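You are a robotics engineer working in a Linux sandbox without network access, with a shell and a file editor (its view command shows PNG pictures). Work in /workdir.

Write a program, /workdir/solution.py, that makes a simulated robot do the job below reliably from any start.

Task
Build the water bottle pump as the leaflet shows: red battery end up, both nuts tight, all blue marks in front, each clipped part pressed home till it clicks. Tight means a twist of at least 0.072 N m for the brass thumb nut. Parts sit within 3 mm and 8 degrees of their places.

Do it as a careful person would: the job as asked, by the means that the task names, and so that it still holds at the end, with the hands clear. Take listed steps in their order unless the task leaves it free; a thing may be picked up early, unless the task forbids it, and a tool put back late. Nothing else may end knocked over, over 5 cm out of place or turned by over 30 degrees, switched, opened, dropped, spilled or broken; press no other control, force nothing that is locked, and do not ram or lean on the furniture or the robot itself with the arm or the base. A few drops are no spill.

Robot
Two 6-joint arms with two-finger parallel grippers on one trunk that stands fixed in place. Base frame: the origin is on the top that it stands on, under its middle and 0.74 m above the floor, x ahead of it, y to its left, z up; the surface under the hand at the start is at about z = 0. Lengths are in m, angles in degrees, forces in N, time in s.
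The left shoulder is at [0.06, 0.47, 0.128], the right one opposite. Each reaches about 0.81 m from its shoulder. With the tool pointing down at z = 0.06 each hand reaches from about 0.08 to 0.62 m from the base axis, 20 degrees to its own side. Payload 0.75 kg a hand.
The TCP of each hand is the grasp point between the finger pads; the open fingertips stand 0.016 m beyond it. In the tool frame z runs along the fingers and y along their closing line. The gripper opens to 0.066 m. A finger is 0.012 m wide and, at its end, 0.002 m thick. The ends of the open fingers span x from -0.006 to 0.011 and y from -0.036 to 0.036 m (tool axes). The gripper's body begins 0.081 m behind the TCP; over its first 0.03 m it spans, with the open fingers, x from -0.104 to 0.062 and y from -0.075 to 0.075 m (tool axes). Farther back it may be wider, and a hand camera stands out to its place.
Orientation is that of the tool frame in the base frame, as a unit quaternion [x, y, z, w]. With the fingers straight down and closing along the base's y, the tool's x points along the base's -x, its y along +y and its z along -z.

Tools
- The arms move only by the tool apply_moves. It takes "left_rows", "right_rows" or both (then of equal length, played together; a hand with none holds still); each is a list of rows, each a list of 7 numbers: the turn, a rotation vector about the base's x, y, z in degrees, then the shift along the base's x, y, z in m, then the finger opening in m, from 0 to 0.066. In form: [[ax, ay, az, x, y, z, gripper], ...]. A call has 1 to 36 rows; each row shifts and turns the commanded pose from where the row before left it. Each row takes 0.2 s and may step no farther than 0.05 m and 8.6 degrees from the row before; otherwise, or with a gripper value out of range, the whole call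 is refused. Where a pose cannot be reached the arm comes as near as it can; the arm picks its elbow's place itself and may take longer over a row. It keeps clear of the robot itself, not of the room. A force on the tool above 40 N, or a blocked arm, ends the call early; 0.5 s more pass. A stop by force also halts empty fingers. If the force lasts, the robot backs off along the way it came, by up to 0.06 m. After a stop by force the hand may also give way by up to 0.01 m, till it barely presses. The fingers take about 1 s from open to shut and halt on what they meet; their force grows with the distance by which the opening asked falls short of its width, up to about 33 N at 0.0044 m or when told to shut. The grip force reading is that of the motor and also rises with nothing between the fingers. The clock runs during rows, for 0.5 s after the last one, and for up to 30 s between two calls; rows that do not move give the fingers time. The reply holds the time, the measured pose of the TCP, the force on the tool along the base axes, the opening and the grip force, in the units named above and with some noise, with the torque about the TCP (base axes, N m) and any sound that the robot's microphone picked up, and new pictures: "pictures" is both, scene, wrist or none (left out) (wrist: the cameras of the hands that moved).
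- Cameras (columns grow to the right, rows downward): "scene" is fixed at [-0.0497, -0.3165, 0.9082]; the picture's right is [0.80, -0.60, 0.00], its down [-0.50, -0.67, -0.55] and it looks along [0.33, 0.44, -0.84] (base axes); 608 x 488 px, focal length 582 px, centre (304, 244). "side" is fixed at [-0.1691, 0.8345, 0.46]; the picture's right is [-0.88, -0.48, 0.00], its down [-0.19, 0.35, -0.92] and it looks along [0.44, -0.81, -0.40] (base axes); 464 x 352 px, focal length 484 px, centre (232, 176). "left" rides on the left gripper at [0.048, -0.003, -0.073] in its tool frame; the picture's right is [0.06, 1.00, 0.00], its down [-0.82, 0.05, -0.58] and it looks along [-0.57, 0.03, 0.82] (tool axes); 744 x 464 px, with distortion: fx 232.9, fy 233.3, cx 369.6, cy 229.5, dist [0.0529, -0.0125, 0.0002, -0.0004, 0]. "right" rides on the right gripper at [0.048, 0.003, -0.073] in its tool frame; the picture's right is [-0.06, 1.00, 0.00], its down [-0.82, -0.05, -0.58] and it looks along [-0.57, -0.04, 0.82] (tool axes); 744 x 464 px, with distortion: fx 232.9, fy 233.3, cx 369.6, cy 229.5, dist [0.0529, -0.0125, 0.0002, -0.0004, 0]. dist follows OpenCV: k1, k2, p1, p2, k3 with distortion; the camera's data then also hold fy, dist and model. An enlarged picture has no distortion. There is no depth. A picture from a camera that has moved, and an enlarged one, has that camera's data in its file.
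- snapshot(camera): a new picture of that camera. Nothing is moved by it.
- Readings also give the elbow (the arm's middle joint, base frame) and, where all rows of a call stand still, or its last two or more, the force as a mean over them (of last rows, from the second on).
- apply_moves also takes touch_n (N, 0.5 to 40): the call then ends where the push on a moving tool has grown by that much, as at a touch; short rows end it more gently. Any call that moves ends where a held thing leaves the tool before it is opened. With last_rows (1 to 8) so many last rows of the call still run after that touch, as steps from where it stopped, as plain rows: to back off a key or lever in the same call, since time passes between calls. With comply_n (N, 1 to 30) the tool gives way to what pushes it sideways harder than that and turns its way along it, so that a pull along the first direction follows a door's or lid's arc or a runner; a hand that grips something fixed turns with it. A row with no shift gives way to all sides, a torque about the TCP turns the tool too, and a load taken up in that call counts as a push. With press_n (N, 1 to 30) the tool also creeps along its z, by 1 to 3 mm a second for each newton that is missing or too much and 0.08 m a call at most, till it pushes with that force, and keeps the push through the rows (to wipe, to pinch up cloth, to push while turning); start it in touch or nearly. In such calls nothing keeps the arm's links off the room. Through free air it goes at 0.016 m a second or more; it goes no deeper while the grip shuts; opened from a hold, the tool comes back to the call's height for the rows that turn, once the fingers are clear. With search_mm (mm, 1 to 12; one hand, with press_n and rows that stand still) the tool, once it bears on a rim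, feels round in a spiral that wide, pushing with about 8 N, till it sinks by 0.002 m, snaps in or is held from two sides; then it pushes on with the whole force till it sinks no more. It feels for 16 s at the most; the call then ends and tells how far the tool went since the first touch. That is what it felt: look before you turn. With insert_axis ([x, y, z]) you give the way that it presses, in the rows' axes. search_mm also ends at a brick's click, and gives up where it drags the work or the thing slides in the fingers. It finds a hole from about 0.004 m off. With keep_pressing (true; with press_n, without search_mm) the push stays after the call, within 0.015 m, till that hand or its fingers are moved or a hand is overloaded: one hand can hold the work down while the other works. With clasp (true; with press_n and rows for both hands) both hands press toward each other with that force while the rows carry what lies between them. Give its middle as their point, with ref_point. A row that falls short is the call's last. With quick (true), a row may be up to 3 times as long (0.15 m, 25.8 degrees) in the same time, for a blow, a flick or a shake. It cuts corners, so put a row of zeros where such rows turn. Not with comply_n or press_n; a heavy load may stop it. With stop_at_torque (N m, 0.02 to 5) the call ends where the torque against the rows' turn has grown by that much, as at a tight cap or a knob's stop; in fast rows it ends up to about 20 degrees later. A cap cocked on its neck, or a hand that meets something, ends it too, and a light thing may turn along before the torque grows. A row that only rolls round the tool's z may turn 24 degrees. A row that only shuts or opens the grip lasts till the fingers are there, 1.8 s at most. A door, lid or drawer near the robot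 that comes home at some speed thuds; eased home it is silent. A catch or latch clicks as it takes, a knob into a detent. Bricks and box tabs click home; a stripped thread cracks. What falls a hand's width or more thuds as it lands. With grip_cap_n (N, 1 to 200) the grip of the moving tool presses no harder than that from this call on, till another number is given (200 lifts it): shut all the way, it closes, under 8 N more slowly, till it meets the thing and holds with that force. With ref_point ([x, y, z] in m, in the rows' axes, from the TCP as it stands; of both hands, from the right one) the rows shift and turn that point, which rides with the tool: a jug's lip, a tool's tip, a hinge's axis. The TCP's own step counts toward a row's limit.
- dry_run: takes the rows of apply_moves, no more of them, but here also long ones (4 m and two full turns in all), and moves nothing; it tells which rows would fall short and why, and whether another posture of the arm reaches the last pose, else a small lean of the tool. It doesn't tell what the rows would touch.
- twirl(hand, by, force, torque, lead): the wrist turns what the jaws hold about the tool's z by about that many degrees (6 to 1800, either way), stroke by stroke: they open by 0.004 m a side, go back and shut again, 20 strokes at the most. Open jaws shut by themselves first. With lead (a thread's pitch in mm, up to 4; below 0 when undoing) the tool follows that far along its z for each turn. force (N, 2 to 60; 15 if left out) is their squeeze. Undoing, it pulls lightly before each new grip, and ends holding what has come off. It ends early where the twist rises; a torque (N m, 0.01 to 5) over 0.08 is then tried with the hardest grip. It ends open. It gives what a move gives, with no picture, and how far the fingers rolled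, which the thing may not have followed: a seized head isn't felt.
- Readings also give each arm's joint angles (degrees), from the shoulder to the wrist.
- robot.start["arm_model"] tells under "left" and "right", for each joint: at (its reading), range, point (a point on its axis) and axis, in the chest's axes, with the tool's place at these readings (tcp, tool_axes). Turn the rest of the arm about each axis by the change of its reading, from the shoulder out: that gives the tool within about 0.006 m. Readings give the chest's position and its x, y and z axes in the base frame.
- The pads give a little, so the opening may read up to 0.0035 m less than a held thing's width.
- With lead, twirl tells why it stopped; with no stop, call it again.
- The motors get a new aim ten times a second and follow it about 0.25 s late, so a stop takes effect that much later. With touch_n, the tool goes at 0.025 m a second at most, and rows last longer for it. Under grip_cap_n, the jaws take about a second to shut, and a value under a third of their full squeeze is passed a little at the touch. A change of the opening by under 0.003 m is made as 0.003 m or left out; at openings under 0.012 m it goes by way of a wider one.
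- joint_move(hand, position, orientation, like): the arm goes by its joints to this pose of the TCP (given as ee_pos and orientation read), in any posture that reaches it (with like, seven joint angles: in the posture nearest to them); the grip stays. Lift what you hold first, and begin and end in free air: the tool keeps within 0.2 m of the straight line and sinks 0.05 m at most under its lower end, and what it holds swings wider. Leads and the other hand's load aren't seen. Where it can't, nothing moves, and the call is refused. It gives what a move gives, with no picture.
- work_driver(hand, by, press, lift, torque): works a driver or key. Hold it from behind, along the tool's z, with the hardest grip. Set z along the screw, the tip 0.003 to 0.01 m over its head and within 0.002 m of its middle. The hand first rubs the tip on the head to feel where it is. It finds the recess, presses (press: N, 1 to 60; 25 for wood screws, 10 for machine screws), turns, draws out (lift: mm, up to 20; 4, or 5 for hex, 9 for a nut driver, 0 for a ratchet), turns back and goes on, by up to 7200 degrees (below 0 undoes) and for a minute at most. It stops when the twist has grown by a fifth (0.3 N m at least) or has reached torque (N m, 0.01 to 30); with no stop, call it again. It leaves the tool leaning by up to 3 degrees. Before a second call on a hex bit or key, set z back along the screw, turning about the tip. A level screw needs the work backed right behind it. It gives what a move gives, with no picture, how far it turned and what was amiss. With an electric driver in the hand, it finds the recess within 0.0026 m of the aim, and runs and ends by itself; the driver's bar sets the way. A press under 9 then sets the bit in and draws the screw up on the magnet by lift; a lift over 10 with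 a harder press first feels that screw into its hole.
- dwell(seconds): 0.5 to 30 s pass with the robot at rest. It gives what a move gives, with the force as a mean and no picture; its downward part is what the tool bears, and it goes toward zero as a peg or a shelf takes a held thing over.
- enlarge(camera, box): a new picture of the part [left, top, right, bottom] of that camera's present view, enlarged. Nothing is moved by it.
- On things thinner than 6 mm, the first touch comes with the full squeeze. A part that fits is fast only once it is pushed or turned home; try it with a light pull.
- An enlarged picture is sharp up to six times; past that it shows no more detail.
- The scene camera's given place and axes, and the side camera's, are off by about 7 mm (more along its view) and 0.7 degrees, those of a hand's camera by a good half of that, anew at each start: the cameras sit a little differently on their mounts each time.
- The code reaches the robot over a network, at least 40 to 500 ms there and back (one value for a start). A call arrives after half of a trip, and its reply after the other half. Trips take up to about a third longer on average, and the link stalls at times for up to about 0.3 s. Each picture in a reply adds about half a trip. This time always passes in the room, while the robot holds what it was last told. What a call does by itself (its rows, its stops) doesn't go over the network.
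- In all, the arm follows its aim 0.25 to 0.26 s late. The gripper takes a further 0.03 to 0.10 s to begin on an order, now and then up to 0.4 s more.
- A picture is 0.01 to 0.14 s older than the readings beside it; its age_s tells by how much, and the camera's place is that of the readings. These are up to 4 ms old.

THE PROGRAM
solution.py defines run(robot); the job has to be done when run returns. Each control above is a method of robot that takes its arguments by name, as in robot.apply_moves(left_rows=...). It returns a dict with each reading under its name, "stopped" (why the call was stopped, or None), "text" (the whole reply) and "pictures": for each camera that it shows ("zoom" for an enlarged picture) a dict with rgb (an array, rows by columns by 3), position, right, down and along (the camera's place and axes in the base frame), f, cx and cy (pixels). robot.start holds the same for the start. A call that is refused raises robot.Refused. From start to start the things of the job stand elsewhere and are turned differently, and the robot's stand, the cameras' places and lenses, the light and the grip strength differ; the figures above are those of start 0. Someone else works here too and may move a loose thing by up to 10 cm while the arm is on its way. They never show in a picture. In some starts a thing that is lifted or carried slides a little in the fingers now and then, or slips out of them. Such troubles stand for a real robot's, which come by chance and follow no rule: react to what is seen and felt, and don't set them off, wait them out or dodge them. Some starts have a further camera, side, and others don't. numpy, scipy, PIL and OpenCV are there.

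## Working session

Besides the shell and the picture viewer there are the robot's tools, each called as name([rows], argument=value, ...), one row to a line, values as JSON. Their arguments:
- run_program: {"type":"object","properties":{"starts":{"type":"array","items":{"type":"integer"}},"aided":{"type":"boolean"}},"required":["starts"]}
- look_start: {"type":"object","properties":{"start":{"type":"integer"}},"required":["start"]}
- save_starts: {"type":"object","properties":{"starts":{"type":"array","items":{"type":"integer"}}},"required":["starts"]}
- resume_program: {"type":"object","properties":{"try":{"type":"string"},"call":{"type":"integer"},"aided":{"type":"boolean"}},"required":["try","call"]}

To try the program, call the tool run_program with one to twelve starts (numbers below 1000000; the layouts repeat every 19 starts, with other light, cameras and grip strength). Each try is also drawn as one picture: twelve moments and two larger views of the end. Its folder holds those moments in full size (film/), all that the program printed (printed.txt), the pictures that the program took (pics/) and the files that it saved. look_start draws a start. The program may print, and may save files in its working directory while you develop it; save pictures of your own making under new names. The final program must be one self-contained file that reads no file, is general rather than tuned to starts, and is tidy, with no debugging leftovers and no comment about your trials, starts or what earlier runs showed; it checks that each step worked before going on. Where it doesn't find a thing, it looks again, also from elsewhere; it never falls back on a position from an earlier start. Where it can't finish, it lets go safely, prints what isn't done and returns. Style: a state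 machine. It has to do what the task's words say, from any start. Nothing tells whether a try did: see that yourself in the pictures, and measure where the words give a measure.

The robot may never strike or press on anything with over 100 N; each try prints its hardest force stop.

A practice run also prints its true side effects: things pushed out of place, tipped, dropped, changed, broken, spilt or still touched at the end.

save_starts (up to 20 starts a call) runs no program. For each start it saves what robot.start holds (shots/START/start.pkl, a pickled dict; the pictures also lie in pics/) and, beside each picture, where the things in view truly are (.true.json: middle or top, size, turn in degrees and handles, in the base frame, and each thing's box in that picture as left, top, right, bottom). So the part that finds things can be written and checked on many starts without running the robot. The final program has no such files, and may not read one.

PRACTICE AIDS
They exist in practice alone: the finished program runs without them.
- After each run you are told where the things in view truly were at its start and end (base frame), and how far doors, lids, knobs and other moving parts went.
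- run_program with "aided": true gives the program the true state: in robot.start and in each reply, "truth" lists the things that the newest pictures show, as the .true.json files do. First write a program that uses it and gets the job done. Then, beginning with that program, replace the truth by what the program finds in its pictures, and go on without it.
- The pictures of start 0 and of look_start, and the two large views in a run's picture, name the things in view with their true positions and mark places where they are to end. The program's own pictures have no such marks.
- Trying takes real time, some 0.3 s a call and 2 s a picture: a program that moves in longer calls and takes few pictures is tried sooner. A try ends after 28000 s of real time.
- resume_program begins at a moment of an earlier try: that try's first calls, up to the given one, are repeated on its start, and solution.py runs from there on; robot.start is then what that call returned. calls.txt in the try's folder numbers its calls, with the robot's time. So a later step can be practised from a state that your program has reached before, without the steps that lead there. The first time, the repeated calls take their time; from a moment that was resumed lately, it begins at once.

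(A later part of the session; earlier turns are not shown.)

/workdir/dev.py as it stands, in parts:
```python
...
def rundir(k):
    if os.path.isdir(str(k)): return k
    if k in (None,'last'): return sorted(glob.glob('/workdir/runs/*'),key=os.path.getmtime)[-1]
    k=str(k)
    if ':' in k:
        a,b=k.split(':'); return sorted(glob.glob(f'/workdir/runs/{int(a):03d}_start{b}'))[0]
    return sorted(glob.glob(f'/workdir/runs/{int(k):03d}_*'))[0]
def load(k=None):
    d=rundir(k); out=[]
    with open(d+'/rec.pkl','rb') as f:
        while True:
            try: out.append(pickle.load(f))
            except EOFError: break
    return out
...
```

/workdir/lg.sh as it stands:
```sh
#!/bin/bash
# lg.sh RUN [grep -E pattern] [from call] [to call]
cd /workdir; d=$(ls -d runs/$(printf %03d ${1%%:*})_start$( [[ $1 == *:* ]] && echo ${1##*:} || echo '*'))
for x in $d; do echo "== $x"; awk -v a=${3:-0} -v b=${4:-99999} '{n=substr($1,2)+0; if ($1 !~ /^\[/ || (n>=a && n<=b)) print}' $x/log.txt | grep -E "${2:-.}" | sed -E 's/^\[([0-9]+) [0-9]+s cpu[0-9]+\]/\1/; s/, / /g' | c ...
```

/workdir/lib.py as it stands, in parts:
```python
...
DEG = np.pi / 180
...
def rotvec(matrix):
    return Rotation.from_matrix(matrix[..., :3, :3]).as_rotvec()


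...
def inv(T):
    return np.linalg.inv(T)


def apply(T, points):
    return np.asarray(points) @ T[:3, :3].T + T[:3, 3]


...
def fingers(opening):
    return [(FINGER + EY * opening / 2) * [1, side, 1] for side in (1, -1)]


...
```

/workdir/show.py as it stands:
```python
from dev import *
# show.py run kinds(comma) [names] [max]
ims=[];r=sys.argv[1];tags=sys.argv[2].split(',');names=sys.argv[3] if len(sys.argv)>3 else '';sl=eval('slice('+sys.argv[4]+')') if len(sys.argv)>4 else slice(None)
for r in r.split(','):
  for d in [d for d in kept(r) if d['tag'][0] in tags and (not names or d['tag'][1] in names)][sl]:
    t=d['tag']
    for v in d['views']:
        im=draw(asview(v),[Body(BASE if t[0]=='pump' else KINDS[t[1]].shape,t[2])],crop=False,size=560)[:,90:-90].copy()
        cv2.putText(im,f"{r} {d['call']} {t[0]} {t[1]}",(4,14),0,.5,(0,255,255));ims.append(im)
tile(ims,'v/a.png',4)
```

View /workdir/runs/023_start3/film.png

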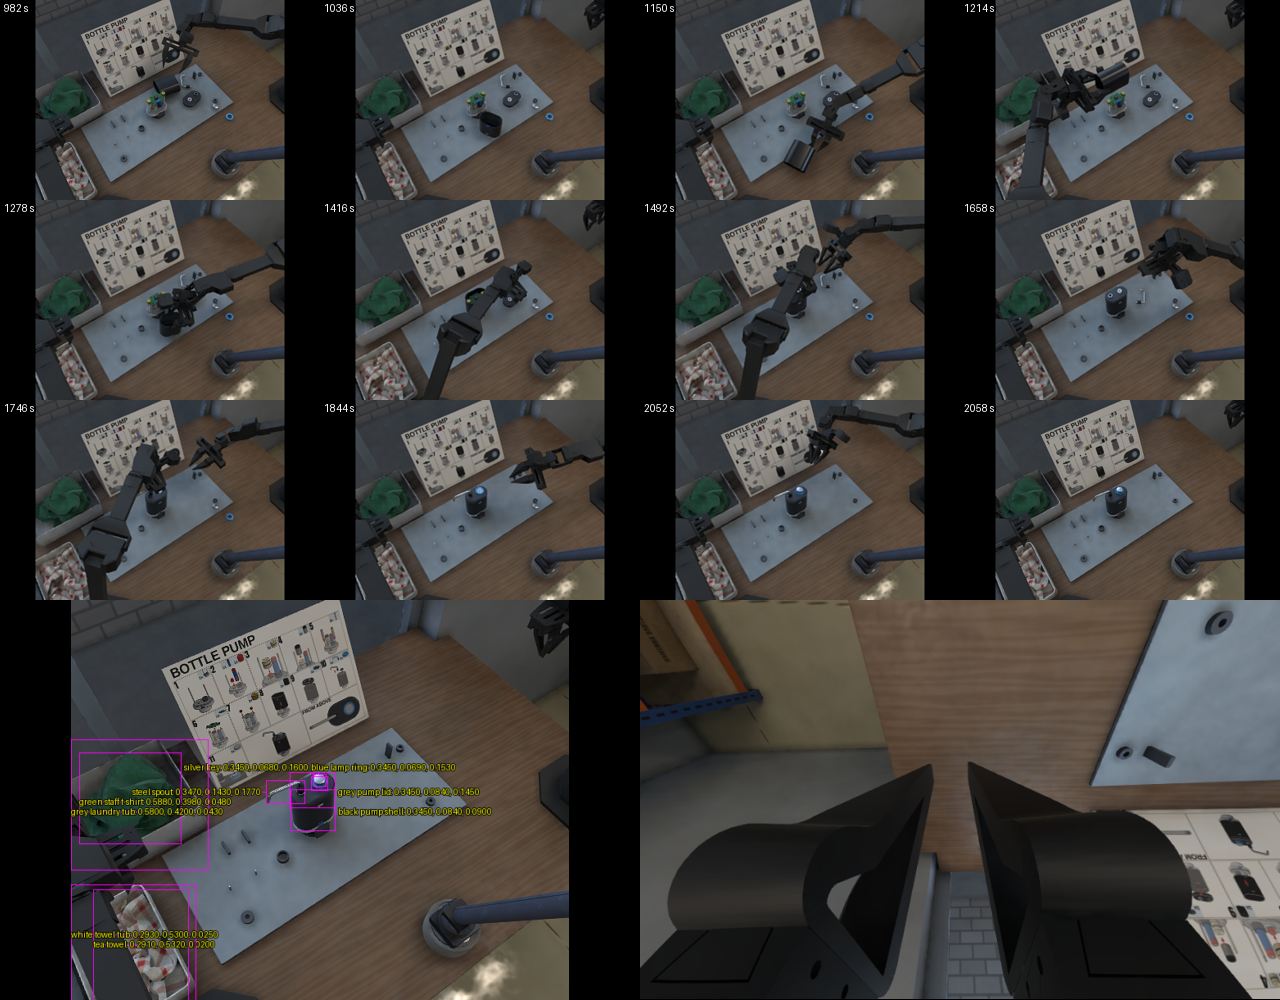

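```bash
cd /workdir && W=140 ./lg.sh 23 . 896 | grep -vE "approach|pump |STATE (taking|carry|locating|going|check)" | head -170
```

```text
== runs/023_start3
896   sink 4.0 [0.66 -0.3 4.73] [0.1 0.4 -0.2] 
897   sink 4.0 [0.89 -0.53 4.12] [4.0 -5.7 7.4] 
898   sink 6.5 [0.85 -0.53 3.98] [3.2 -6.4 9.6] 
898 sunk lid 8 3.976
899 TROUBLE the lid does not go into its seat
899 STATE recovering lid 
900    > dwell {'seconds': 0.5} None []
901    > dwell {'seconds': 1.2} None []
902 hold lid 0.6 0.6 343 [-0.12 0.08 0.06 -0.07 0.92 -0.06] 55.8
902 plan lid 0.462 held l(34,8 t16@88 x@-93 p16 c0 o3.0)
906 hold lid 0.621 0.621 336 [-0.09 0.01 0.03 -0.0 0.06 -0.03] 55.8
911 gauge lid 0.565 642 [0.08 -0.23 -0.08 0.94 -0.03 0.07]
915   sink 4.0 [-0.17 0.28 4.52] [3.9 -6.8 1.0] 
916   sink 4.522 [0.11 -0.2 4.28] [3.6 -7.0 3.7] 
917   sink 6.5 [-0.09 -0.11 4.15] [3.2 -6.3 6.2] 
917 sunk lid 0 4.151
921   sink 4.0 [0.23 -0.28 4.45] [3.5 -5.1 1.1] 
922   sink 4.451 [-0.01 -0.08 4.31] [4.9 -7.7 6.6] 
923   sink 6.5 [-0.07 -0.17 4.23] [2.2 -6.0 10.6] 
923 sunk lid 1 4.228
925 hold lid 0.629 0.628 344 [-0.06 0.08 -0.04 0.04 0.88 0.06] 55.8
930 gauge lid 0.557 636 [0.13 -0.13 0.01 0.94 0.22 0.0]
934   sink 4.0 [-0.02 0.49 4.35] [4.0 -7.4 5.1] 
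935   sink 4.0 [-0.16 0.49 4.31] [2.5 -4.1 4.5] 
936   sink 6.5 [0.05 0.28 4.25] [2.0 -5.0 11.5] 
936 sunk lid 2 4.251
940   sink 4.0 [0.2 -0.21 3.66] [5.0 -6.6 7.0] 
941   sink 4.0 [0.56 -0.42 3.22] [3.0 -6.0 9.3] 
942   sink 6.5 [0.77 -0.42 2.97] [2.1 -5.1 12.6] 
942 sunk lid 3 2.97
942 STATE releasing lid 
943   press 6 [-0.1 0.2 -0.0] [-1.1 2.5 6.2] 
944   press 11 [-0.0 -0.39 -0.03] [2.7 -4.1 13.7] 
945   press 16 [-0.03 -0.22 -0.13] [-1.2 3.2 16.1] 
952 RESULT lid 0.607 [0.02 -0.14 -1.28 0.04 0.06 1.23]
952 STATE clipping lid 
959   sink 4.0 [-0.28 0.07 1.77] [4.8 -6.0 3.6] 
960   sink 4.0 [-0.49 0.23 1.69] [3.7 -4.1 6.6] 
961   sink 6.5 [-0.05 -0.55 1.48] [2.0 -2.8 11.7] 
962   press 8 [-0.41 0.1 1.49] [-2.3 3.7 9.8] 
963   press 14 [-0.56 0.29 1.24] [-2.0 3.1 16.4] 
964    > apply_moves {} None ["left joints allow a turn about the tool's z of: [140.0 -210.0]" 'heard: snap']
964   press 20 [-0.18 0.11 0.15] [1.3 -0.9 21.6] snap
970 inspect spout 0.618 [0.62 0.61 0.62] [1.58 -1.35 0.91] [1.0 -0.04 -0.08]
970 plan spout 1.713 r(36,-10 t5@-153 x@-127 p90 c0.0 o7.0) r(24,1 t51@103 x@-90 p90 c0.0 o7.0) l(24,4 t40@-90 x@8 p0 c0.0 o7.0) l(34,11 t0@
973 last look spout 0.542 [-0.15 -0.07 -0.14 0.26 -0.11 -0.68]
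978 gripped 13.5 14.7 33.0
980 hold spout 0.55 0.547 100 [0.18 0.16 0.39 0.0 0.05 0.25] 13.5
980 plan spout 1.59 held r(24,1 t52@103 x@-90 p91 c0 o7.0) l(24,4 t40@-90 x@8 p0 c0.0 o7.0) l(34,11 t0@0 x@89 p0 c0.0 o3.0)
981    > apply_moves {} stopped in row 6 (right hand): the held thing left the tool; the commanded pose is now the measured one ["right join
981 TROUBLE stopped in row 6 (right hand): the held thing left the tool; the commanded pose is now the measured one
981 STATE recovering spout 
982    > dwell {'seconds': 0.5} None []
983    > dwell {'seconds': 1.2} None []
984    > joint_move {'hand': 'right'} None []
986 identify spout 0.537 1 0.897 [321.88 -6.57 10.73]
986 identified spout
990 inspect spout 0.64 [0.49 0.6 0.64] [-1.67 -1.02 6.14] [-0.97 0.03 -0.22]
990 plan spout 2.715 r(34,-7 t5@167 x@145 p104 c0.25 o4.5) r(29,12 t64@93 x@-1 p104 c0.25 o7.0) l(33,14 t40@-90 x@-172 p0 c0.0 o7.0) l(34,11
994 last look spout 0.587 [-0.08 -0.11 -0.07 -0.09 -0.14 -0.28]
999 gripped 5.6 6.9 32.5
1001 hold spout 0.676 0.68 183 [0.2 -0.56 0.43 -0.31 0.12 0.41] 5.6
1001 plan spout 1.814 held r(29,12 t64@93 x@-2 p104 c0 o7.0) l(33,14 t40@-90 x@-172 p0 c0.0 o7.0) l(34,11 t0@0 x@89 p0 c0.0 o3.0)
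1003 hold spout 0.65 0.652 183 [0.3 0.11 0.15 -0.12 0.09 0.19] 5.6
1007 meeting 0.532 [2.87 -0.57 -0.81 0.82 1.07 -0.68]
1010 last look spout 0.682 [-0.49 -0.19 -0.31 -0.53 -0.94 0.52]
1015 gripped 5.9 6.9 33.2
1018 hold spout 0.631 0.544 66 [-0.88 0.72 -0.59 0.45 0.56 -0.13] 5.9
1018 plan spout 0.043 held l(34,11 t2@-124 x@88 p2 c0 o3.0)
1022 hold spout 0.361 0.47 99 [-0.04 0.29 -0.22 2.86 0.05 6.85] 5.6
1027 gauge spout 0.282 315 [-0.43 1.24 0.39 0.13 0.1 2.12]
1031   sink 4.0 [0.35 0.28 4.67] [4.3 -5.7 2.1] 
1032   sink 4.666 [0.61 -0.44 1.53] [3.9 -5.4 3.0] 
1033   sink 4.0 [0.89 -0.28 1.18] [3.6 -4.3 4.6] 
1034   sink 6.5 [0.66 0.96 -3.12] [1.5 -2.5 1.9] 
1034 sunk spout 0 -3.122
1034 STATE releasing spout 
1035   press 6 [0.08 1.45 -1.28] [-1.8 2.1 5.6] 
1036   press 11 [0.4 1.08 -1.5] [1.8 -1.5 14.8] 
1037    > apply_moves {} None ["left joints allow a turn about the tool's z of: [130.0 -210.0]" 'heard: snap']
1037   press 16 [0.35 1.66 -2.66] [-0.4 0.4 16.6] snap
1044 RESULT spout 0.543 [0.54 0.35 -0.16 0.14 0.15 -0.89]
1048 inspect ring 0.871 [0.88 0.88 0.88] [-0.38 -0.14 -0.71] [0.0 0.0 1.0]
1048 plan ring 1.36 l(14,-16 t15@-108 x@-108 p15 c0.25 o7.0) l(34,7 t15@-92 x@-92 p15 c0.25 o3.0)
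1052 last look ring 0.714 [-0.0 -0.01 -0.0 -1.58 0.9 0.6]
1057 gripped 30.7 32.0 32.9
1059 hold ring 0.625 0.626 267 [0.05 -0.23 -0.01 0.35 0.2 -0.28] 30.7
1059 plan ring 0.299 held l(33,7 t15@28 x@28 p15 c0 o3.0)
1064 hold ring 0.752 0.752 267 [-0.13 0.59 -0.01 0.05 0.01 -0.02] 30.7
1069 gauge ring 0.782 284 [-0.1 0.55 0.0 0.17 -0.63 0.21]
1079   sink 4.0 [-0.15 -0.7 8.56] [4.8 -7.3 1.1] 
1080   sink 5.405 [-0.12 -1.14 4.26] [2.8 -6.1 2.4] 
1081   sink 4.262 [0.09 -1.04 0.87] [2.6 -3.9 1.3] 
1082   sink 4.0 [0.09 -1.06 0.53] [3.0 -7.1 4.3] 
1083   sink 6.5 [0.77 -1.78 0.7] [1.4 -4.8 8.9] 
1083 sunk ring 0 0.699
1083 STATE releasing ring 
1084   press 6 [-0.61 0.64 -0.18] [-0.7 2.4 7.0] 
1085   press 11 [-0.88 0.26 -0.72] [0.5 1.3 11.6] 
1086   press 16 [-0.82 0.06 -0.92] [2.0 -0.7 17.3] 
1093 RESULT ring 0.73 [-0.01 0.1 -0.0 0.75 -0.11 0.09]
1093 STATE clipping ring 
1100   sink 4.0 [0.28 0.49 1.08] [5.4 -7.3 1.1] 
1101   sink 4.0 [0.13 0.06 0.42] [3.7 -6.1 3.5] 
1102   sink 6.5 [0.63 -0.51 0.38] [1.6 -2.3 9.1] 
1103   press 8 [-0.53 1.98 0.36] [-2.7 3.1 3.2] 
1104   press 14 [-0.29 1.71 -0.01] [-1.6 3.5 11.0] 
1105   press 20 [-0.28 1.29 -0.02] [2.1 -2.8 18.3] 
1106   press 25 [-0.39 1.66 -0.11] [-2.0 4.3 18.2] 
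1107   press 30 [-0.3 1.21 -0.11] [2.7 -2.5 27.8] 
1108   press 34 [-0.3 1.21 -0.21] [0.3 -0.4 28.7] 
1109 NO CLICK ring
1114 inspect key 0.704 [0.71 0.71 0.72] [0.42 -0.39 -0.19] [0.0 -0.0 1.0]
1114 plan key 0.57 l(20,-14 t15@-59 x@-59 p15 c0.0 o7.0) l(34,7 t15@-107 x@-107 p15 c0.0 o3.0)
1118 last look key 0.605 [-0.03 0.0 -0.0 -1.59 0.81 0.01]
1124 gripped 21.8 23.5 32.7
1126 hold key 0.563 0.422 115 [0.62 1.76 0.04 -0.07 0.22 -0.48] 21.8
1126 plan key 1.184 held l(24,-0 t13@-33 x@-30 p13 c0 o7.0) l(24,-1 t0@0 x@-15 p0 c0.0 o7.0) l(34,7 t0@0 x@-107 p0 c0.0 o3.0)
1129 hold key 0.568 0.524 92 [0.14 2.78 0.01 0.52 -0.11 0.46] 21.8
1133   sink 4.0 [1.25 0.13 -0.43] [-0.6 1.5 5.6] 
1134   sink 4.0 [1.4 -0.17 -0.43] [-0.5 0.8 9.5] 
1135   sink 6.5 [1.59 -0.49 -0.03] [-1.0 4.4 10.2] 
1142 inspect key 0.664 [0.68 0.69 0.69] [1.04 0.03 -0.46] [0.0 -0.0 1.0]
1142 plan key 0.2 l(25,-1 t0@-12 x@-14 p0 c0.0 o7.0) l(34,7 t0@0 x@-107 p0 c0.0 o3.0)
1146 last look key 0.537 [-0.01 -0.22 0.0 -1.59 0.38 -0.17]
1151 gripped 21.8 23.5 32.6
1153 hold key 0.63 0.653 101 [-0.28 0.62 -0.01 -0.03 0.24 -0.95] 21.8
1153 plan key 1.118 held l(16,5 t0@-23 x@-165 p0 c0 o7.0) l(16,5 t0@0 x@180 p0 c0.0 o7.0) l(34,7 t0@0 x@-107 p0 c0.0 o3.0)
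1156 hold key 0.558 0.558 101 [-0.42 0.44 -0.0 0.09 0.11 0.16] 21.8
1160   sink 4.0 [0.35 -1.77 0.19] [-0.1 5.7 3.1] 
1161   sink 4.0 [0.91 -3.13 -0.19] [1.4 -2.2 9.5] 
1162   sink 6.5 [0.95 -3.15 -0.13] [0.4 1.0 12.5] 
1168 inspect key 0.509 [0.53 0.51 0.53] [0.61 -0.89 0.61] [-0.0 0.0 1.0]
1168 plan key 0.17 l(16,5 t0@161 x@-179 p0 c0.0 o7.0) l(34,7 t0@0 x@-107 p0 c0.0 o3.0)
1171 last look key 0.518 [-0.09 0.04 -0.0 -0.46 -0.33 -0.49]
1176 gripped 21.8 23.5 32.6
1178 hold key 0.568 0.568 104 [-0.29 1.14 0.0 -0.07 0.24 0.21] 21.8
1178 plan key 0.177 held l(34,7 t1@-33 x@163 p1 c0 o3.0)
1181 hold key 0.543 0.541 99 [0.41 0.4 -0.0 0.1 0.01 -0.12] 21.8
1187 gauge key 0.51 172 [-0.7 -1.77 0.03 0.62 0.67 -0.13]
1191   sink 4.0 [-0.08 0.96 5.91] [3.5 -3.8 2.0] 
1192   sink 5.914 [0.59 -0.06 1.17] [4.1 -5.4 5.7] 
1193   sink 4.0 [0.71 -0.21 1.0] [4.2 -5.0 8.2] 
1194    > apply_moves {} None ["left joints allow a turn about the tool's z of: [210.0 -130.0]" 'heard: snap']
1194   sink 6.5 [0.58 -0.16 0.24] [2.8 -3.8 11.7] snap
1194 sunk key 0 0.245
1194 STATE releasing key 
1201 RESULT key 0.681 [0.26 -0.11 -0.0 -0.13 0.1 -0.06]
1201 STATE finishing None 
```

```bash
cd /workdir && export OMP_NUM_THREADS=1 OPENBLAS_NUM_THREADS=1 && python3 show.py 23 gauge,result lid "0,9,5" && W=140 ./lg.sh 23 . 792 816 | grep -E "approach|pump |sink"
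```

```text
794   approach 17.9 [0.44 -0.6 -4.64] [-0.61 -0.19 -0.43] [3.3 -5.5 1.3]
800 pump 0.776 232 [0.05 -0.05 -0.6 0.26 0.45 -0.13] [0.0 0.0 -0.78 -0.16 -0.44 0.0]
801   approach 14.9 [0.49 1.08 0.99] [0.08 -0.01 0.51] [-3.8 6.7 -1.9]
802   approach 11.9 [0.54 -0.38 0.37] [-0.08 -0.15 0.34] [2.5 -2.4 2.1]
803   approach 8.9 [-0.52 -0.84 1.28] [0.01 -0.23 0.33] [1.4 -1.1 0.0]
804   approach 14.9 [-0.97 -1.21 2.19] [0.01 -0.09 0.49] [-4.0 7.3 -2.8]
805   approach 11.9 [-0.55 -1.3 1.09] [0.09 -0.15 0.33] [2.6 -5.0 2.2]
806   approach 8.9 [-1.2 -0.71 0.04] [0.42 0.04 0.12] [3.4 -7.9 0.9]
807   approach 14.9 [-1.3 -0.29 -0.86] [0.42 -0.01 0.43] [-2.8 4.1 -1.7]
808   approach 11.9 [-0.94 -1.3 0.89] [0.1 -0.14 0.25] [1.7 -3.2 0.9]
809   approach 8.9 [-0.38 -1.19 0.71] [0.18 -0.06 0.27] [1.2 -1.1 0.6]
810   approach 14.9 [-0.6 -0.69 3.1] [0.08 0.01 0.34] [-4.8 7.8 -2.5]
811   approach 11.9 [1.01 -0.11 0.19] [0.16 -0.05 0.19] [3.9 -7.0 1.4]
812   approach 8.9 [0.88 0.21 0.41] [0.24 0.03 0.2] [4.0 -4.4 2.0]
813   sink 4.0 [0.69 0.55 4.72] [4.6 -6.9 0.7] 
814   sink 4.725 [0.84 0.44 3.98] [2.8 -7.0 6.2] 
815   sink 6.5 [0.75 0.28 3.91] [3.1 -5.8 9.1] 
816   approach 12.911 [0.47 0.15 -0.14] [0.01 -0.24 0.41] [-3.6 7.0 -3.3]
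```

View /workdir/v/a.png

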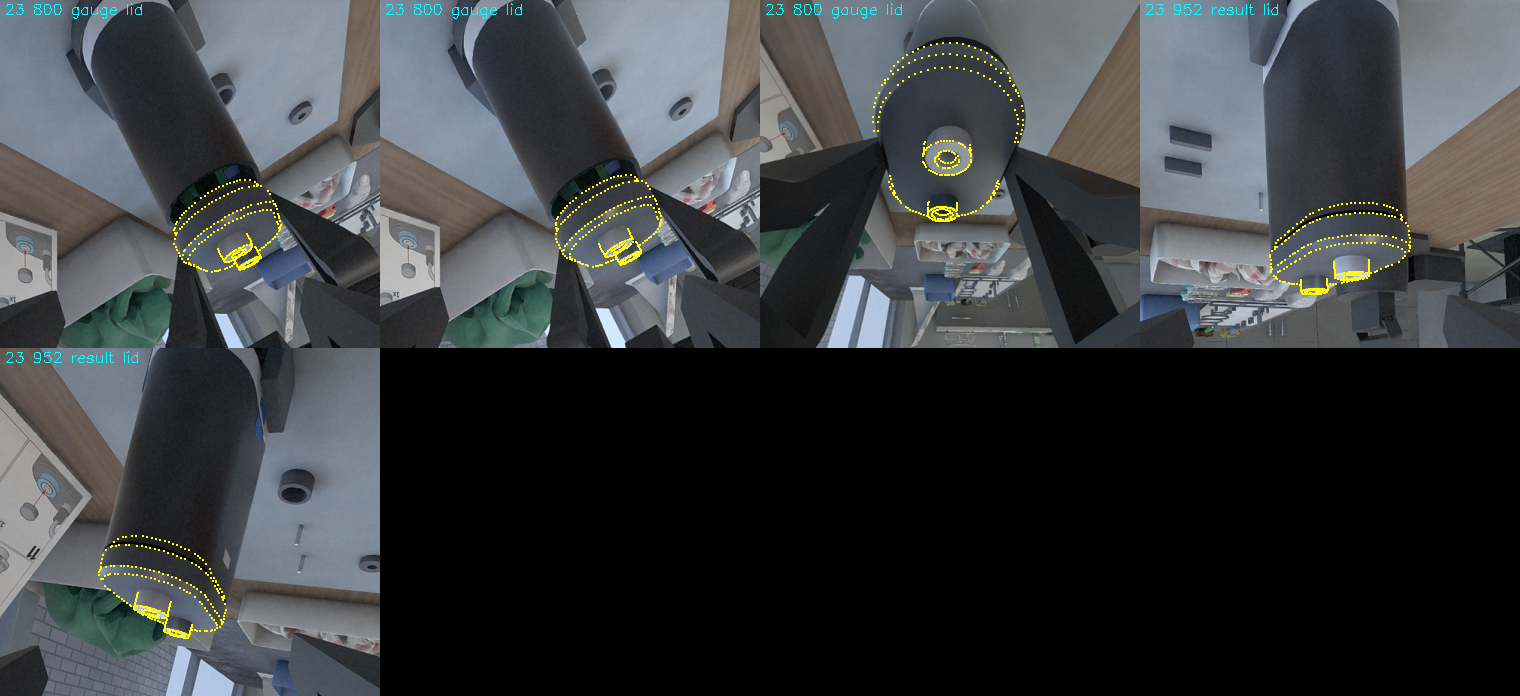

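```bash
cd /workdir && cat dev.py | head -60; cat > /tmp/a.py <<'EOF'
from dev import *
import pickle
d=rundir('23');recs=[]
f=open(d+'/rec.pkl','rb')
while True:
    try: recs.append(pickle.load(f))
    except EOFError: break
R=lambda n:Rotation.from_quat(recs[n-547][2]['left_orientation']).as_matrix()
for a,b in((812,815),(824,827),(939,942),(939,945)):
    print([np.round(rotvec(R(n)@R(a).T)/DEG,1).tolist() for n in range(a+1,b+1)])
ck=pickle.load(open(d+'/ck_942.pkl','rb'));h=ck['arms'][0][0]['hold']
print(np.round(apply(inv(h),np.vstack(fingers(.0558))[[0,2,20,22]])*1e3,1))
EOF
PYTHONPATH=. python3 /tmp/a.py
```

```text
import pickle,glob,os,json,sys
import numpy as np, cv2
from PIL import Image
from lib import *
np.set_printoptions(precision=2,suppress=True,linewidth=200)
def rundir(k):
    if os.path.isdir(str(k)): return k
    if k in (None,'last'): return sorted(glob.glob('/workdir/runs/*'),key=os.path.getmtime)[-1]
    k=str(k)
    if ':' in k:
        a,b=k.split(':'); return sorted(glob.glob(f'/workdir/runs/{int(a):03d}_start{b}'))[0]
    return sorted(glob.glob(f'/workdir/runs/{int(k):03d}_*'))[0]
def load(k=None):
    d=rundir(k); out=[]
    with open(d+'/rec.pkl','rb') as f:
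        while True:
            try: out.append(pickle.load(f))
            except EOFError: break
    return out
def chains(s=None):
    s=s or pickle.load(open('/workdir/shots/1/start.pkl','rb'))
    return {h:Chain(s['arm_model'][h],np.array(s['chest position'])) for h in ('left','right')}
def rd(r,h='left'): return pose(Rotation.from_quat(r[h+'_orientation']).as_matrix(),r[h+'_ee_pos'])
def loadp(k=None):
    """records with lazily loaded pictures: p['file']"""
    d=rundir(k);R=load(k)
    import collections
    G=collections.defaultdict(dict)
    for f in glob.glob(d+'/pics/*.png'):
        n,c=os.path.basename(f)[:-4].split('_',1);G[int(n)][c]=f
    ns=iter(sorted(G))
    for n,kw,r in R:
        if r['pictures']:
            g=G[next(ns,None)]
            for c,p in r['pictures'].items(): p['file']=g.get(c)
    return R
def pic(p):
    return dict(p,rgb=np.array(Image.open(p['file']).convert('RGB')))
def draw(view,bodies,others=(),crop=True,size=460,col=(255,255,0),pad=25):
    E=visible_edges(view,bodies,others,most=3000)
    px=view.project(E[0]);px=px[view.shows(E[0])] if len(px) else px;H,W=view.clear.shape
    l,t,r,b=0,0,W,H
    if crop and len(px):
        l,r=int(max(0,px.real.min()-pad)),int(min(W,px.real.max()+pad));t,b=int(max(0,px.imag.min()-pad)),int(min(H,px.imag.max()+pad))
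    s=size/max(r-l,b-t)
    im=(255*(view.rgb[t:b,l:r]/255.)**0.7).astype(np.uint8)
    im=cv2.resize(im,None,fx=s,fy=s,interpolation=cv2.INTER_CUBIC if s>1 else cv2.INTER_AREA)
    for p in px:
        x,y=int((p.real+.5-l)*s),int((p.imag+.5-t)*s)
        if 0<=x<im.shape[1] and 0<=y<im.shape[0]: im[y:y+1+(size>500),x:x+2]=col
    return im
def tile(ims,out,cols=4):
    w=max(i.shape[1] for i in ims);rows=[ims[i:i+cols] for i in range(0,len(ims),cols)]
    hs=[max(i.shape[0] for i in r) for r in rows]
    W=np.zeros((sum(hs),w*min(cols,len(ims)),3),np.uint8);y=0
    for r,h in zip(rows,hs):
        for k,i in enumerate(r): W[y:y+i.shape[0],k*w:k*w+i.shape[1]]=i
        y+=h
    Image.fromarray(W).save(out)
def undist(p):Traceback (most recent call last):
  File "/tmp/a.py", line 1, in <module>
    from dev import *
  File "/workdir/dev.py", line 2, in <module>
    import numpy as np, cv2
ModuleNotFoundError: No module named 'cv2'
```

```bash
cd /workdir && python3 - < /tmp/a.py; grep -n "def " dev.py | sed -n 8,30p
```

```text
[[0.2, 0.0, -0.1], [-0.1, -0.1, -0.1], [-0.6, -0.5, -0.2]]
[[0.1, -0.1, 0.1], [-0.3, -0.3, -0.0], [-1.0, -0.6, -0.2]]
[[-0.3, -0.2, 0.0], [-0.6, -0.4, 0.0], [-0.9, -0.7, 0.1]]
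[[-0.3, -0.2, 0.0], [-0.6, -0.4, 0.0], [-0.9, -0.7, 0.1], [-0.9, -0.7, 0.1], [-1.2, -0.7, 0.0], [-1.3, -0.6, 0.1]]
[[-28.6   4.4   5.4]
 [-28.6  -5.8   2.5]
 [ 27.2   4.2   5.1]
 [ 27.2  -6.    2.2]]
52:def tile(ims,out,cols=4):
60:def undist(p):
66:def trueframe(s): return shift(.345,.035 if int(s)%19 in(4,6,9,12,17,18) else .085,.009)
67:def ortho(v,T,a,b,ra,rb,res,grid=10,gam=.55):
78:def kept(k=None):
85:def asview(d):
88:def describe(t):
95:def offline(r,n=None,cls=None):
98:    ro.start=D.get('reply') or R[n][2];src=open('/workdir/devhead.py').read();g=dict(vars(lib),_pk=pickle,_NOW=[0,0]);exec(src[src.index('def restore'):src.index('def guarded')],g)
100:def truecell(s,cls=None,seed=None):
```

```bash
cd /workdir && export OMP_NUM_THREADS=1 OPENBLAS_NUM_THREADS=1 && python3 show.py 23 hold,gauge,result spout "-4,None" && W=100 ./lg.sh 23 "approach (0.0|-0.4)" 
```

```text
== runs/023_start3
559   approach 0.0 [-0.26 -0.96 0.57] [-0.12 0.4 0.03] [-4.5 -3.7 2.0]
560   approach -0.4 [0.59 0.52 1.38] [-0.06 0.24 0.13] [-3.7 -2.7 0.3]
589   approach 0.0 [-0.49 0.36 -1.07] [-0.45 -0.54 0.43] [1.0 -0.6 2.2]
606   approach 0.0 [1.49 -0.08 -1.24] [0.22 -0.13 0.25] [-1.1 -2.7 0.1]
631   approach 0.0 [1.08 -0.22 0.37] [-0.72 -0.06 0.14] [-1.3 -4.1 1.0]
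658   approach 0.0 [-0.75 1.07 -1.1] [-0.0 -0.27 0.03] [-0.6 2.2 0.6]
675   approach 0.0 [0.75 -0.05 0.63] [0.03 -0.07 -0.31] [-3.1 -4.5 -1.6]
721   approach 0.0 [0.25 -1.17 -0.88] [-0.33 -0.13 0.14] [-0.1 -0.5 1.7]
789   approach 0.0 [0.2 -0.33 -1.84] [-1.37 -0.65 -0.48] [0.2 -0.7 1.9]
977   approach 0.0 [-0.73 0.19 -0.7] [0.87 -0.97 0.16] [-0.5 0.2 1.7]
998   approach 0.0 [0.69 -0.19 0.09] [0.23 0.1 0.62] [0.7 0.2 2.5]
1014   approach 0.0 [-0.43 -0.58 0.37] [-0.9 -0.86 -0.22] [0.0 -1.6 2.5]
1056   approach 0.0 [0.67 -1.21 0.16] [0.24 -0.14 0.22] [0.0 -0.8 2.6]
1122   approach 0.0 [-0.29 -0.68 1.44] [0.48 0.26 0.11] [-1.4 7.3 0.2]
1123   approach -0.4 [-0.51 0.14 -0.58] [0.58 0.21 0.13] [2.0 -5.5 1.2]
1150   approach 0.0 [0.78 -0.38 -0.6] [-0.25 -0.23 -0.14] [0.8 -1.3 1.7]
1175   approach 0.0 [0.96 -0.13 -0.79] [-0.2 0.12 -0.3] [-0.2 -0.2 2.2]
```

View /workdir/v/a.png

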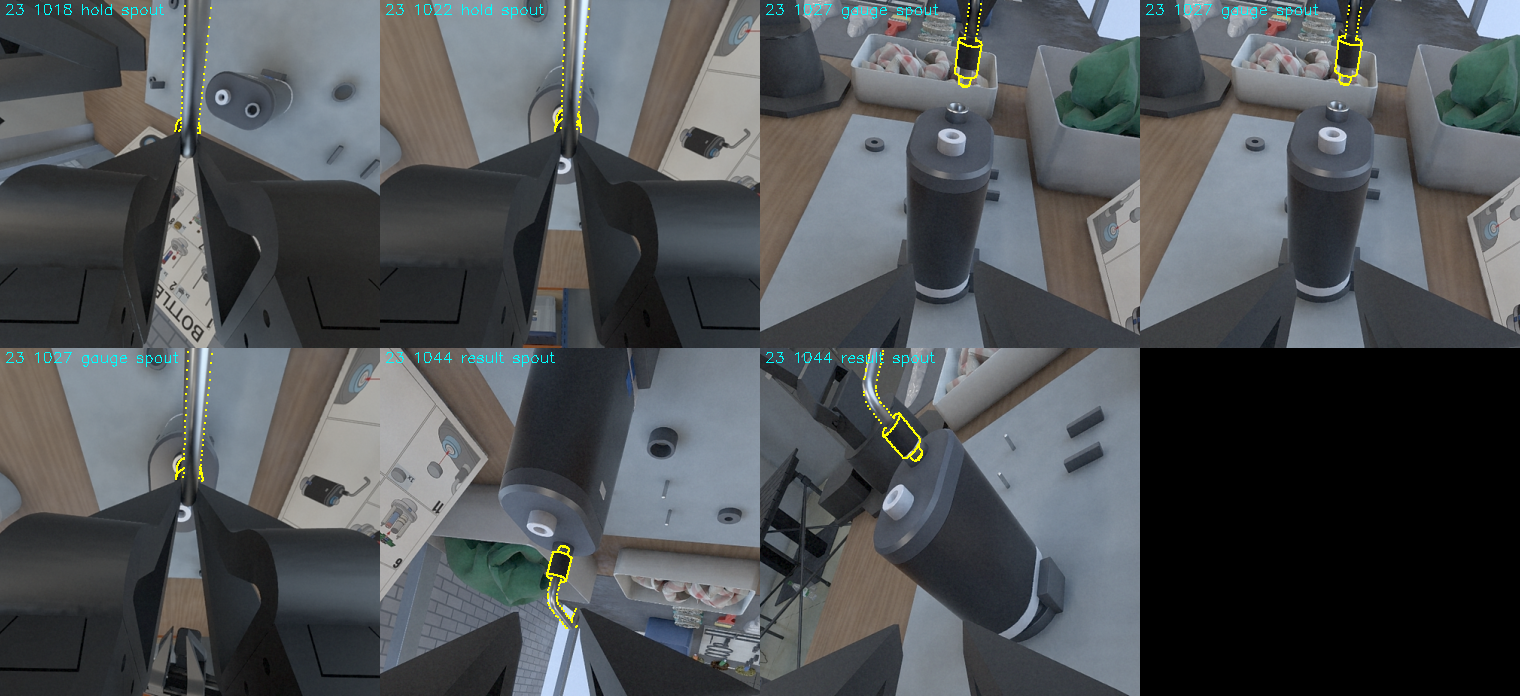

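```bash
cd /workdir && export OMP_NUM_THREADS=1 OPENBLAS_NUM_THREADS=1 && sed -n 78,110p dev.py && sed -n 186,268p src/d_vision.py
```

```text
def kept(k=None):
    out=[]
    with open(rundir(k)+'/views.pkl','rb') as f:
        while True:
            try: out.append(pickle.load(f))
            except (EOFError,pickle.UnpicklingError): break
    return out
def asview(d):
    c=d['centre']+.5+.5j;v=View(dict(rgb=cv2.imdecode(d['png'],1),f=d['f'],cx=c.real,cy=c.imag),d['T'])
    v.clear=cv2.imdecode(d['clear'],0).astype(np.float32)/255;v.levels[0]*=v.clear[...,None];v.tag=d['tag'];v.grey=d.get('grey',0);return v
def describe(t):
    if t is None: return 'held'
    z = t.tool[:3, 2]; x = t.tool[:3, 0]
    return f"{t.arm.name[0]}({t.tool[0,3]*100:.0f},{t.tool[1,3]*100:.0f} t{angle(z,-EZ)/DEG:.0f}@{np.arctan2(z[1],z[0])/DEG:.0f} x@{np.arctan2(x[1],x[0])/DEG:.0f} p{angle(t.grasp.T[:3,2],-EZ)/DEG:.0f} c{t.grasp.cost} o{(t.opening-t.grasp.width)*500:.1f})"
lib.describe=describe
class Fake:
    Refused=ValueError
def offline(r,n=None,cls=None):
    d=rundir(r);fs=sorted(glob.glob(d+'/ck_*.pkl'),key=lambda f:int(f.split('_')[-1][:-4]));f=fs[-1] if n is None else f'{d}/ck_{n}.pkl'
    n=int(f.split('_')[-1][:-4]);R=load(r);ro=Fake();D=pickle.load(open(f,'rb'))
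    ro.start=D.get('reply') or R[n][2];src=open('/workdir/devhead.py').read();g=dict(vars(lib),_pk=pickle,_NOW=[0,0]);exec(src[src.index('def restore'):src.index('def guarded')],g)
    return g['restore'](cls or lib.Scout,ro,f)
def truecell(s,cls=None,seed=None):
    from tru import things
    ro=Fake();ro.start=pickle.load(open('/workdir/shots/1/start.pkl','rb'));c=(cls or lib.Job)(ro);c.lay_out(trueframe(s),True)
    N={'board':'circuit'}
    for t in things(s):
        n=t['name'].split()[-1];n=N.get(n,n) if 'parts' not in t['name'] else ''
        p=next((p for p in c.parts if p.name==n and p.T is None),None)
        if p:
            tl=t.get('tilt',0);tl=tl if tl>60 else 0
            p.T=shift(*t['centre'])@turn(EZ,t['yaw']+90)@turn(EY,-tl*(-1 if n=='motor' and 'FLIP' not in os.environ else 1))@shift(*-p.shape.middle)
            if n=='spout':

def refine(sights, start, prior, spread, widths=(1.5, 1.2, 0.8, 0.5, 0.3, 0.2)):
    """Robust least squares for the pose of edges; sights are (view, points, tangents) in the edges' frame."""
    T, stiffness = start, inv(spread)
    result, slack = Fit(T, 0.0, 0, spread), (0.1 if len(sights) == 1 else 0.25) * MM
    for width in widths:
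        H, g = stiffness.copy(), stiffness @ twist_between(T, prior)
        agreement, shares = [], []
        for view, points, tangents in sights:
            if len(points) == 0:
                continue
            points, tangents = apply(T, points), tangents @ T[:3, :3].T
            shown = view.shows(points)
            if not shown.any():
                continue
            points = points[shown]
            pixels, normals = view.trace(points, tangents[shown])
            scale = view.scale(points)
            search = np.clip(max(width * MM, slack) * scale, 0.8 + 1.5 * width, 14)
            offsets, clarity = view.nearest_edges(pixels, normals, search)
            radial = -((pixels - view.centre) * normals.conj()).real / view.f
            pull = scale[:, None] * np.column_stack([normals.real, normals.imag, radial]) @ view.T[:3, :3].T
            J = np.hstack([np.cross(points - T[:3, 3], pull), pull])
            weights = clarity / (1 + (offsets / search) ** 2) ** 2 / (1 + (0.25 * MM * scale) ** 2)
            H += J.T @ (weights[:, None] * J)
            g += J.T @ (weights * offsets)
            agreement.append(clarity * np.exp(-0.5 * offsets ** 2 / (0.6 + (slack * scale) ** 2)))
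            bins = (np.angle(normals ** 2) // (np.pi / 6)).astype(int) % 12
            shares.append(np.bincount(bins)[bins] ** -0.5)
            shares[-1] /= shares[-1].mean()
        if not agreement:
            return Fit(T, 0.0, 0, spread)
        T = nudged(T, np.linalg.solve(H, g))
        agreement = np.concatenate(agreement) * np.concatenate(shares)
        result = Fit(T, agreement.sum() / (len(agreement) + 8), len(agreement), inv(H), len(shares))
    return result


def best_shifts(view, points, tangents, reach):
    """Scores and shifts across the line of sight, up to `reach`, that lay edges well onto the picture."""
    thin = max(1, len(points) // 130)
    points, tangents = points[::thin], tangents[::thin]
    pixels, normals = view.trace(points, tangents)
    scale = np.median(view.scale(points))
    pitch = max(1.5, reach * scale / 14)
    steps = np.arange(-14, 15) * pitch
    steps = steps[np.abs(steps) <= reach * scale + pitch]
    grid = steps + 1j * steps[:, None]
    scores = response(view.blurred(0.6 * pitch), pixels + grid[..., None], normals).mean(-1).astype(np.float32)
    peaks = (scores == cv2.dilate(scores, np.ones((3, 3)))) & (scores > 0.6 * scores.max())
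    return [(score, view.T[:3, :2] @ [move.real, move.imag] / scale) for score, move in zip(scores[peaks], grid[peaks])]


def scattered(spread, count):
    """Twists drawn from a covariance, the first of them zero."""
    draws = np.random.default_rng(count).normal(size=(count, 6))
    draws[0] = 0
    return draws @ np.linalg.cholesky(spread).T


def fit_bodies(views, bodies, frame, spread, reach, others=(), tries=3, guesses=1):
    """Fit the pose of a frame that carries the bodies; they may lie `reach` off in the first view."""
    def sights_at(T):
        moved, back = [Body(body.shape, T @ inv(frame) @ body.T) for body in bodies], inv(T)
        edges = [visible_edges(view, moved, others) for view in views]
        return [(view, apply(back, e[0]), e[1] @ T[:3, :3]) for view, e in zip(views, edges)]

    sights = sights_at(frame)
    view, points, tangents = sights[0]
    starts = []
    if reach > 0 and len(points) > 8:
        middle = points.mean(0)
        ray = unit(apply(frame, middle) - view.eye)
        for twist in scattered(spread, guesses):
            T = nudged(frame, twist)
            aside = apply(frame, middle) - apply(T, middle)
            T = shift(*(aside - ray * (aside @ ray))) @ T
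            starts += [(score, shift(*move) @ T)
                       for score, move in best_shifts(view, apply(T, points), tangents @ T[:3, :3].T, reach)]
    starts = [T for _, T in sorted(starts, key=lambda start: -start[0])[:tries]] or [frame]
    best = max((refine(sights, T, frame, spread) for T in starts), key=lambda fit: fit.score)
    return refine(sights_at(best.T), best.T, frame, spread, widths=(0.6, 0.3, 0.2, 0.15, 0.15))
```

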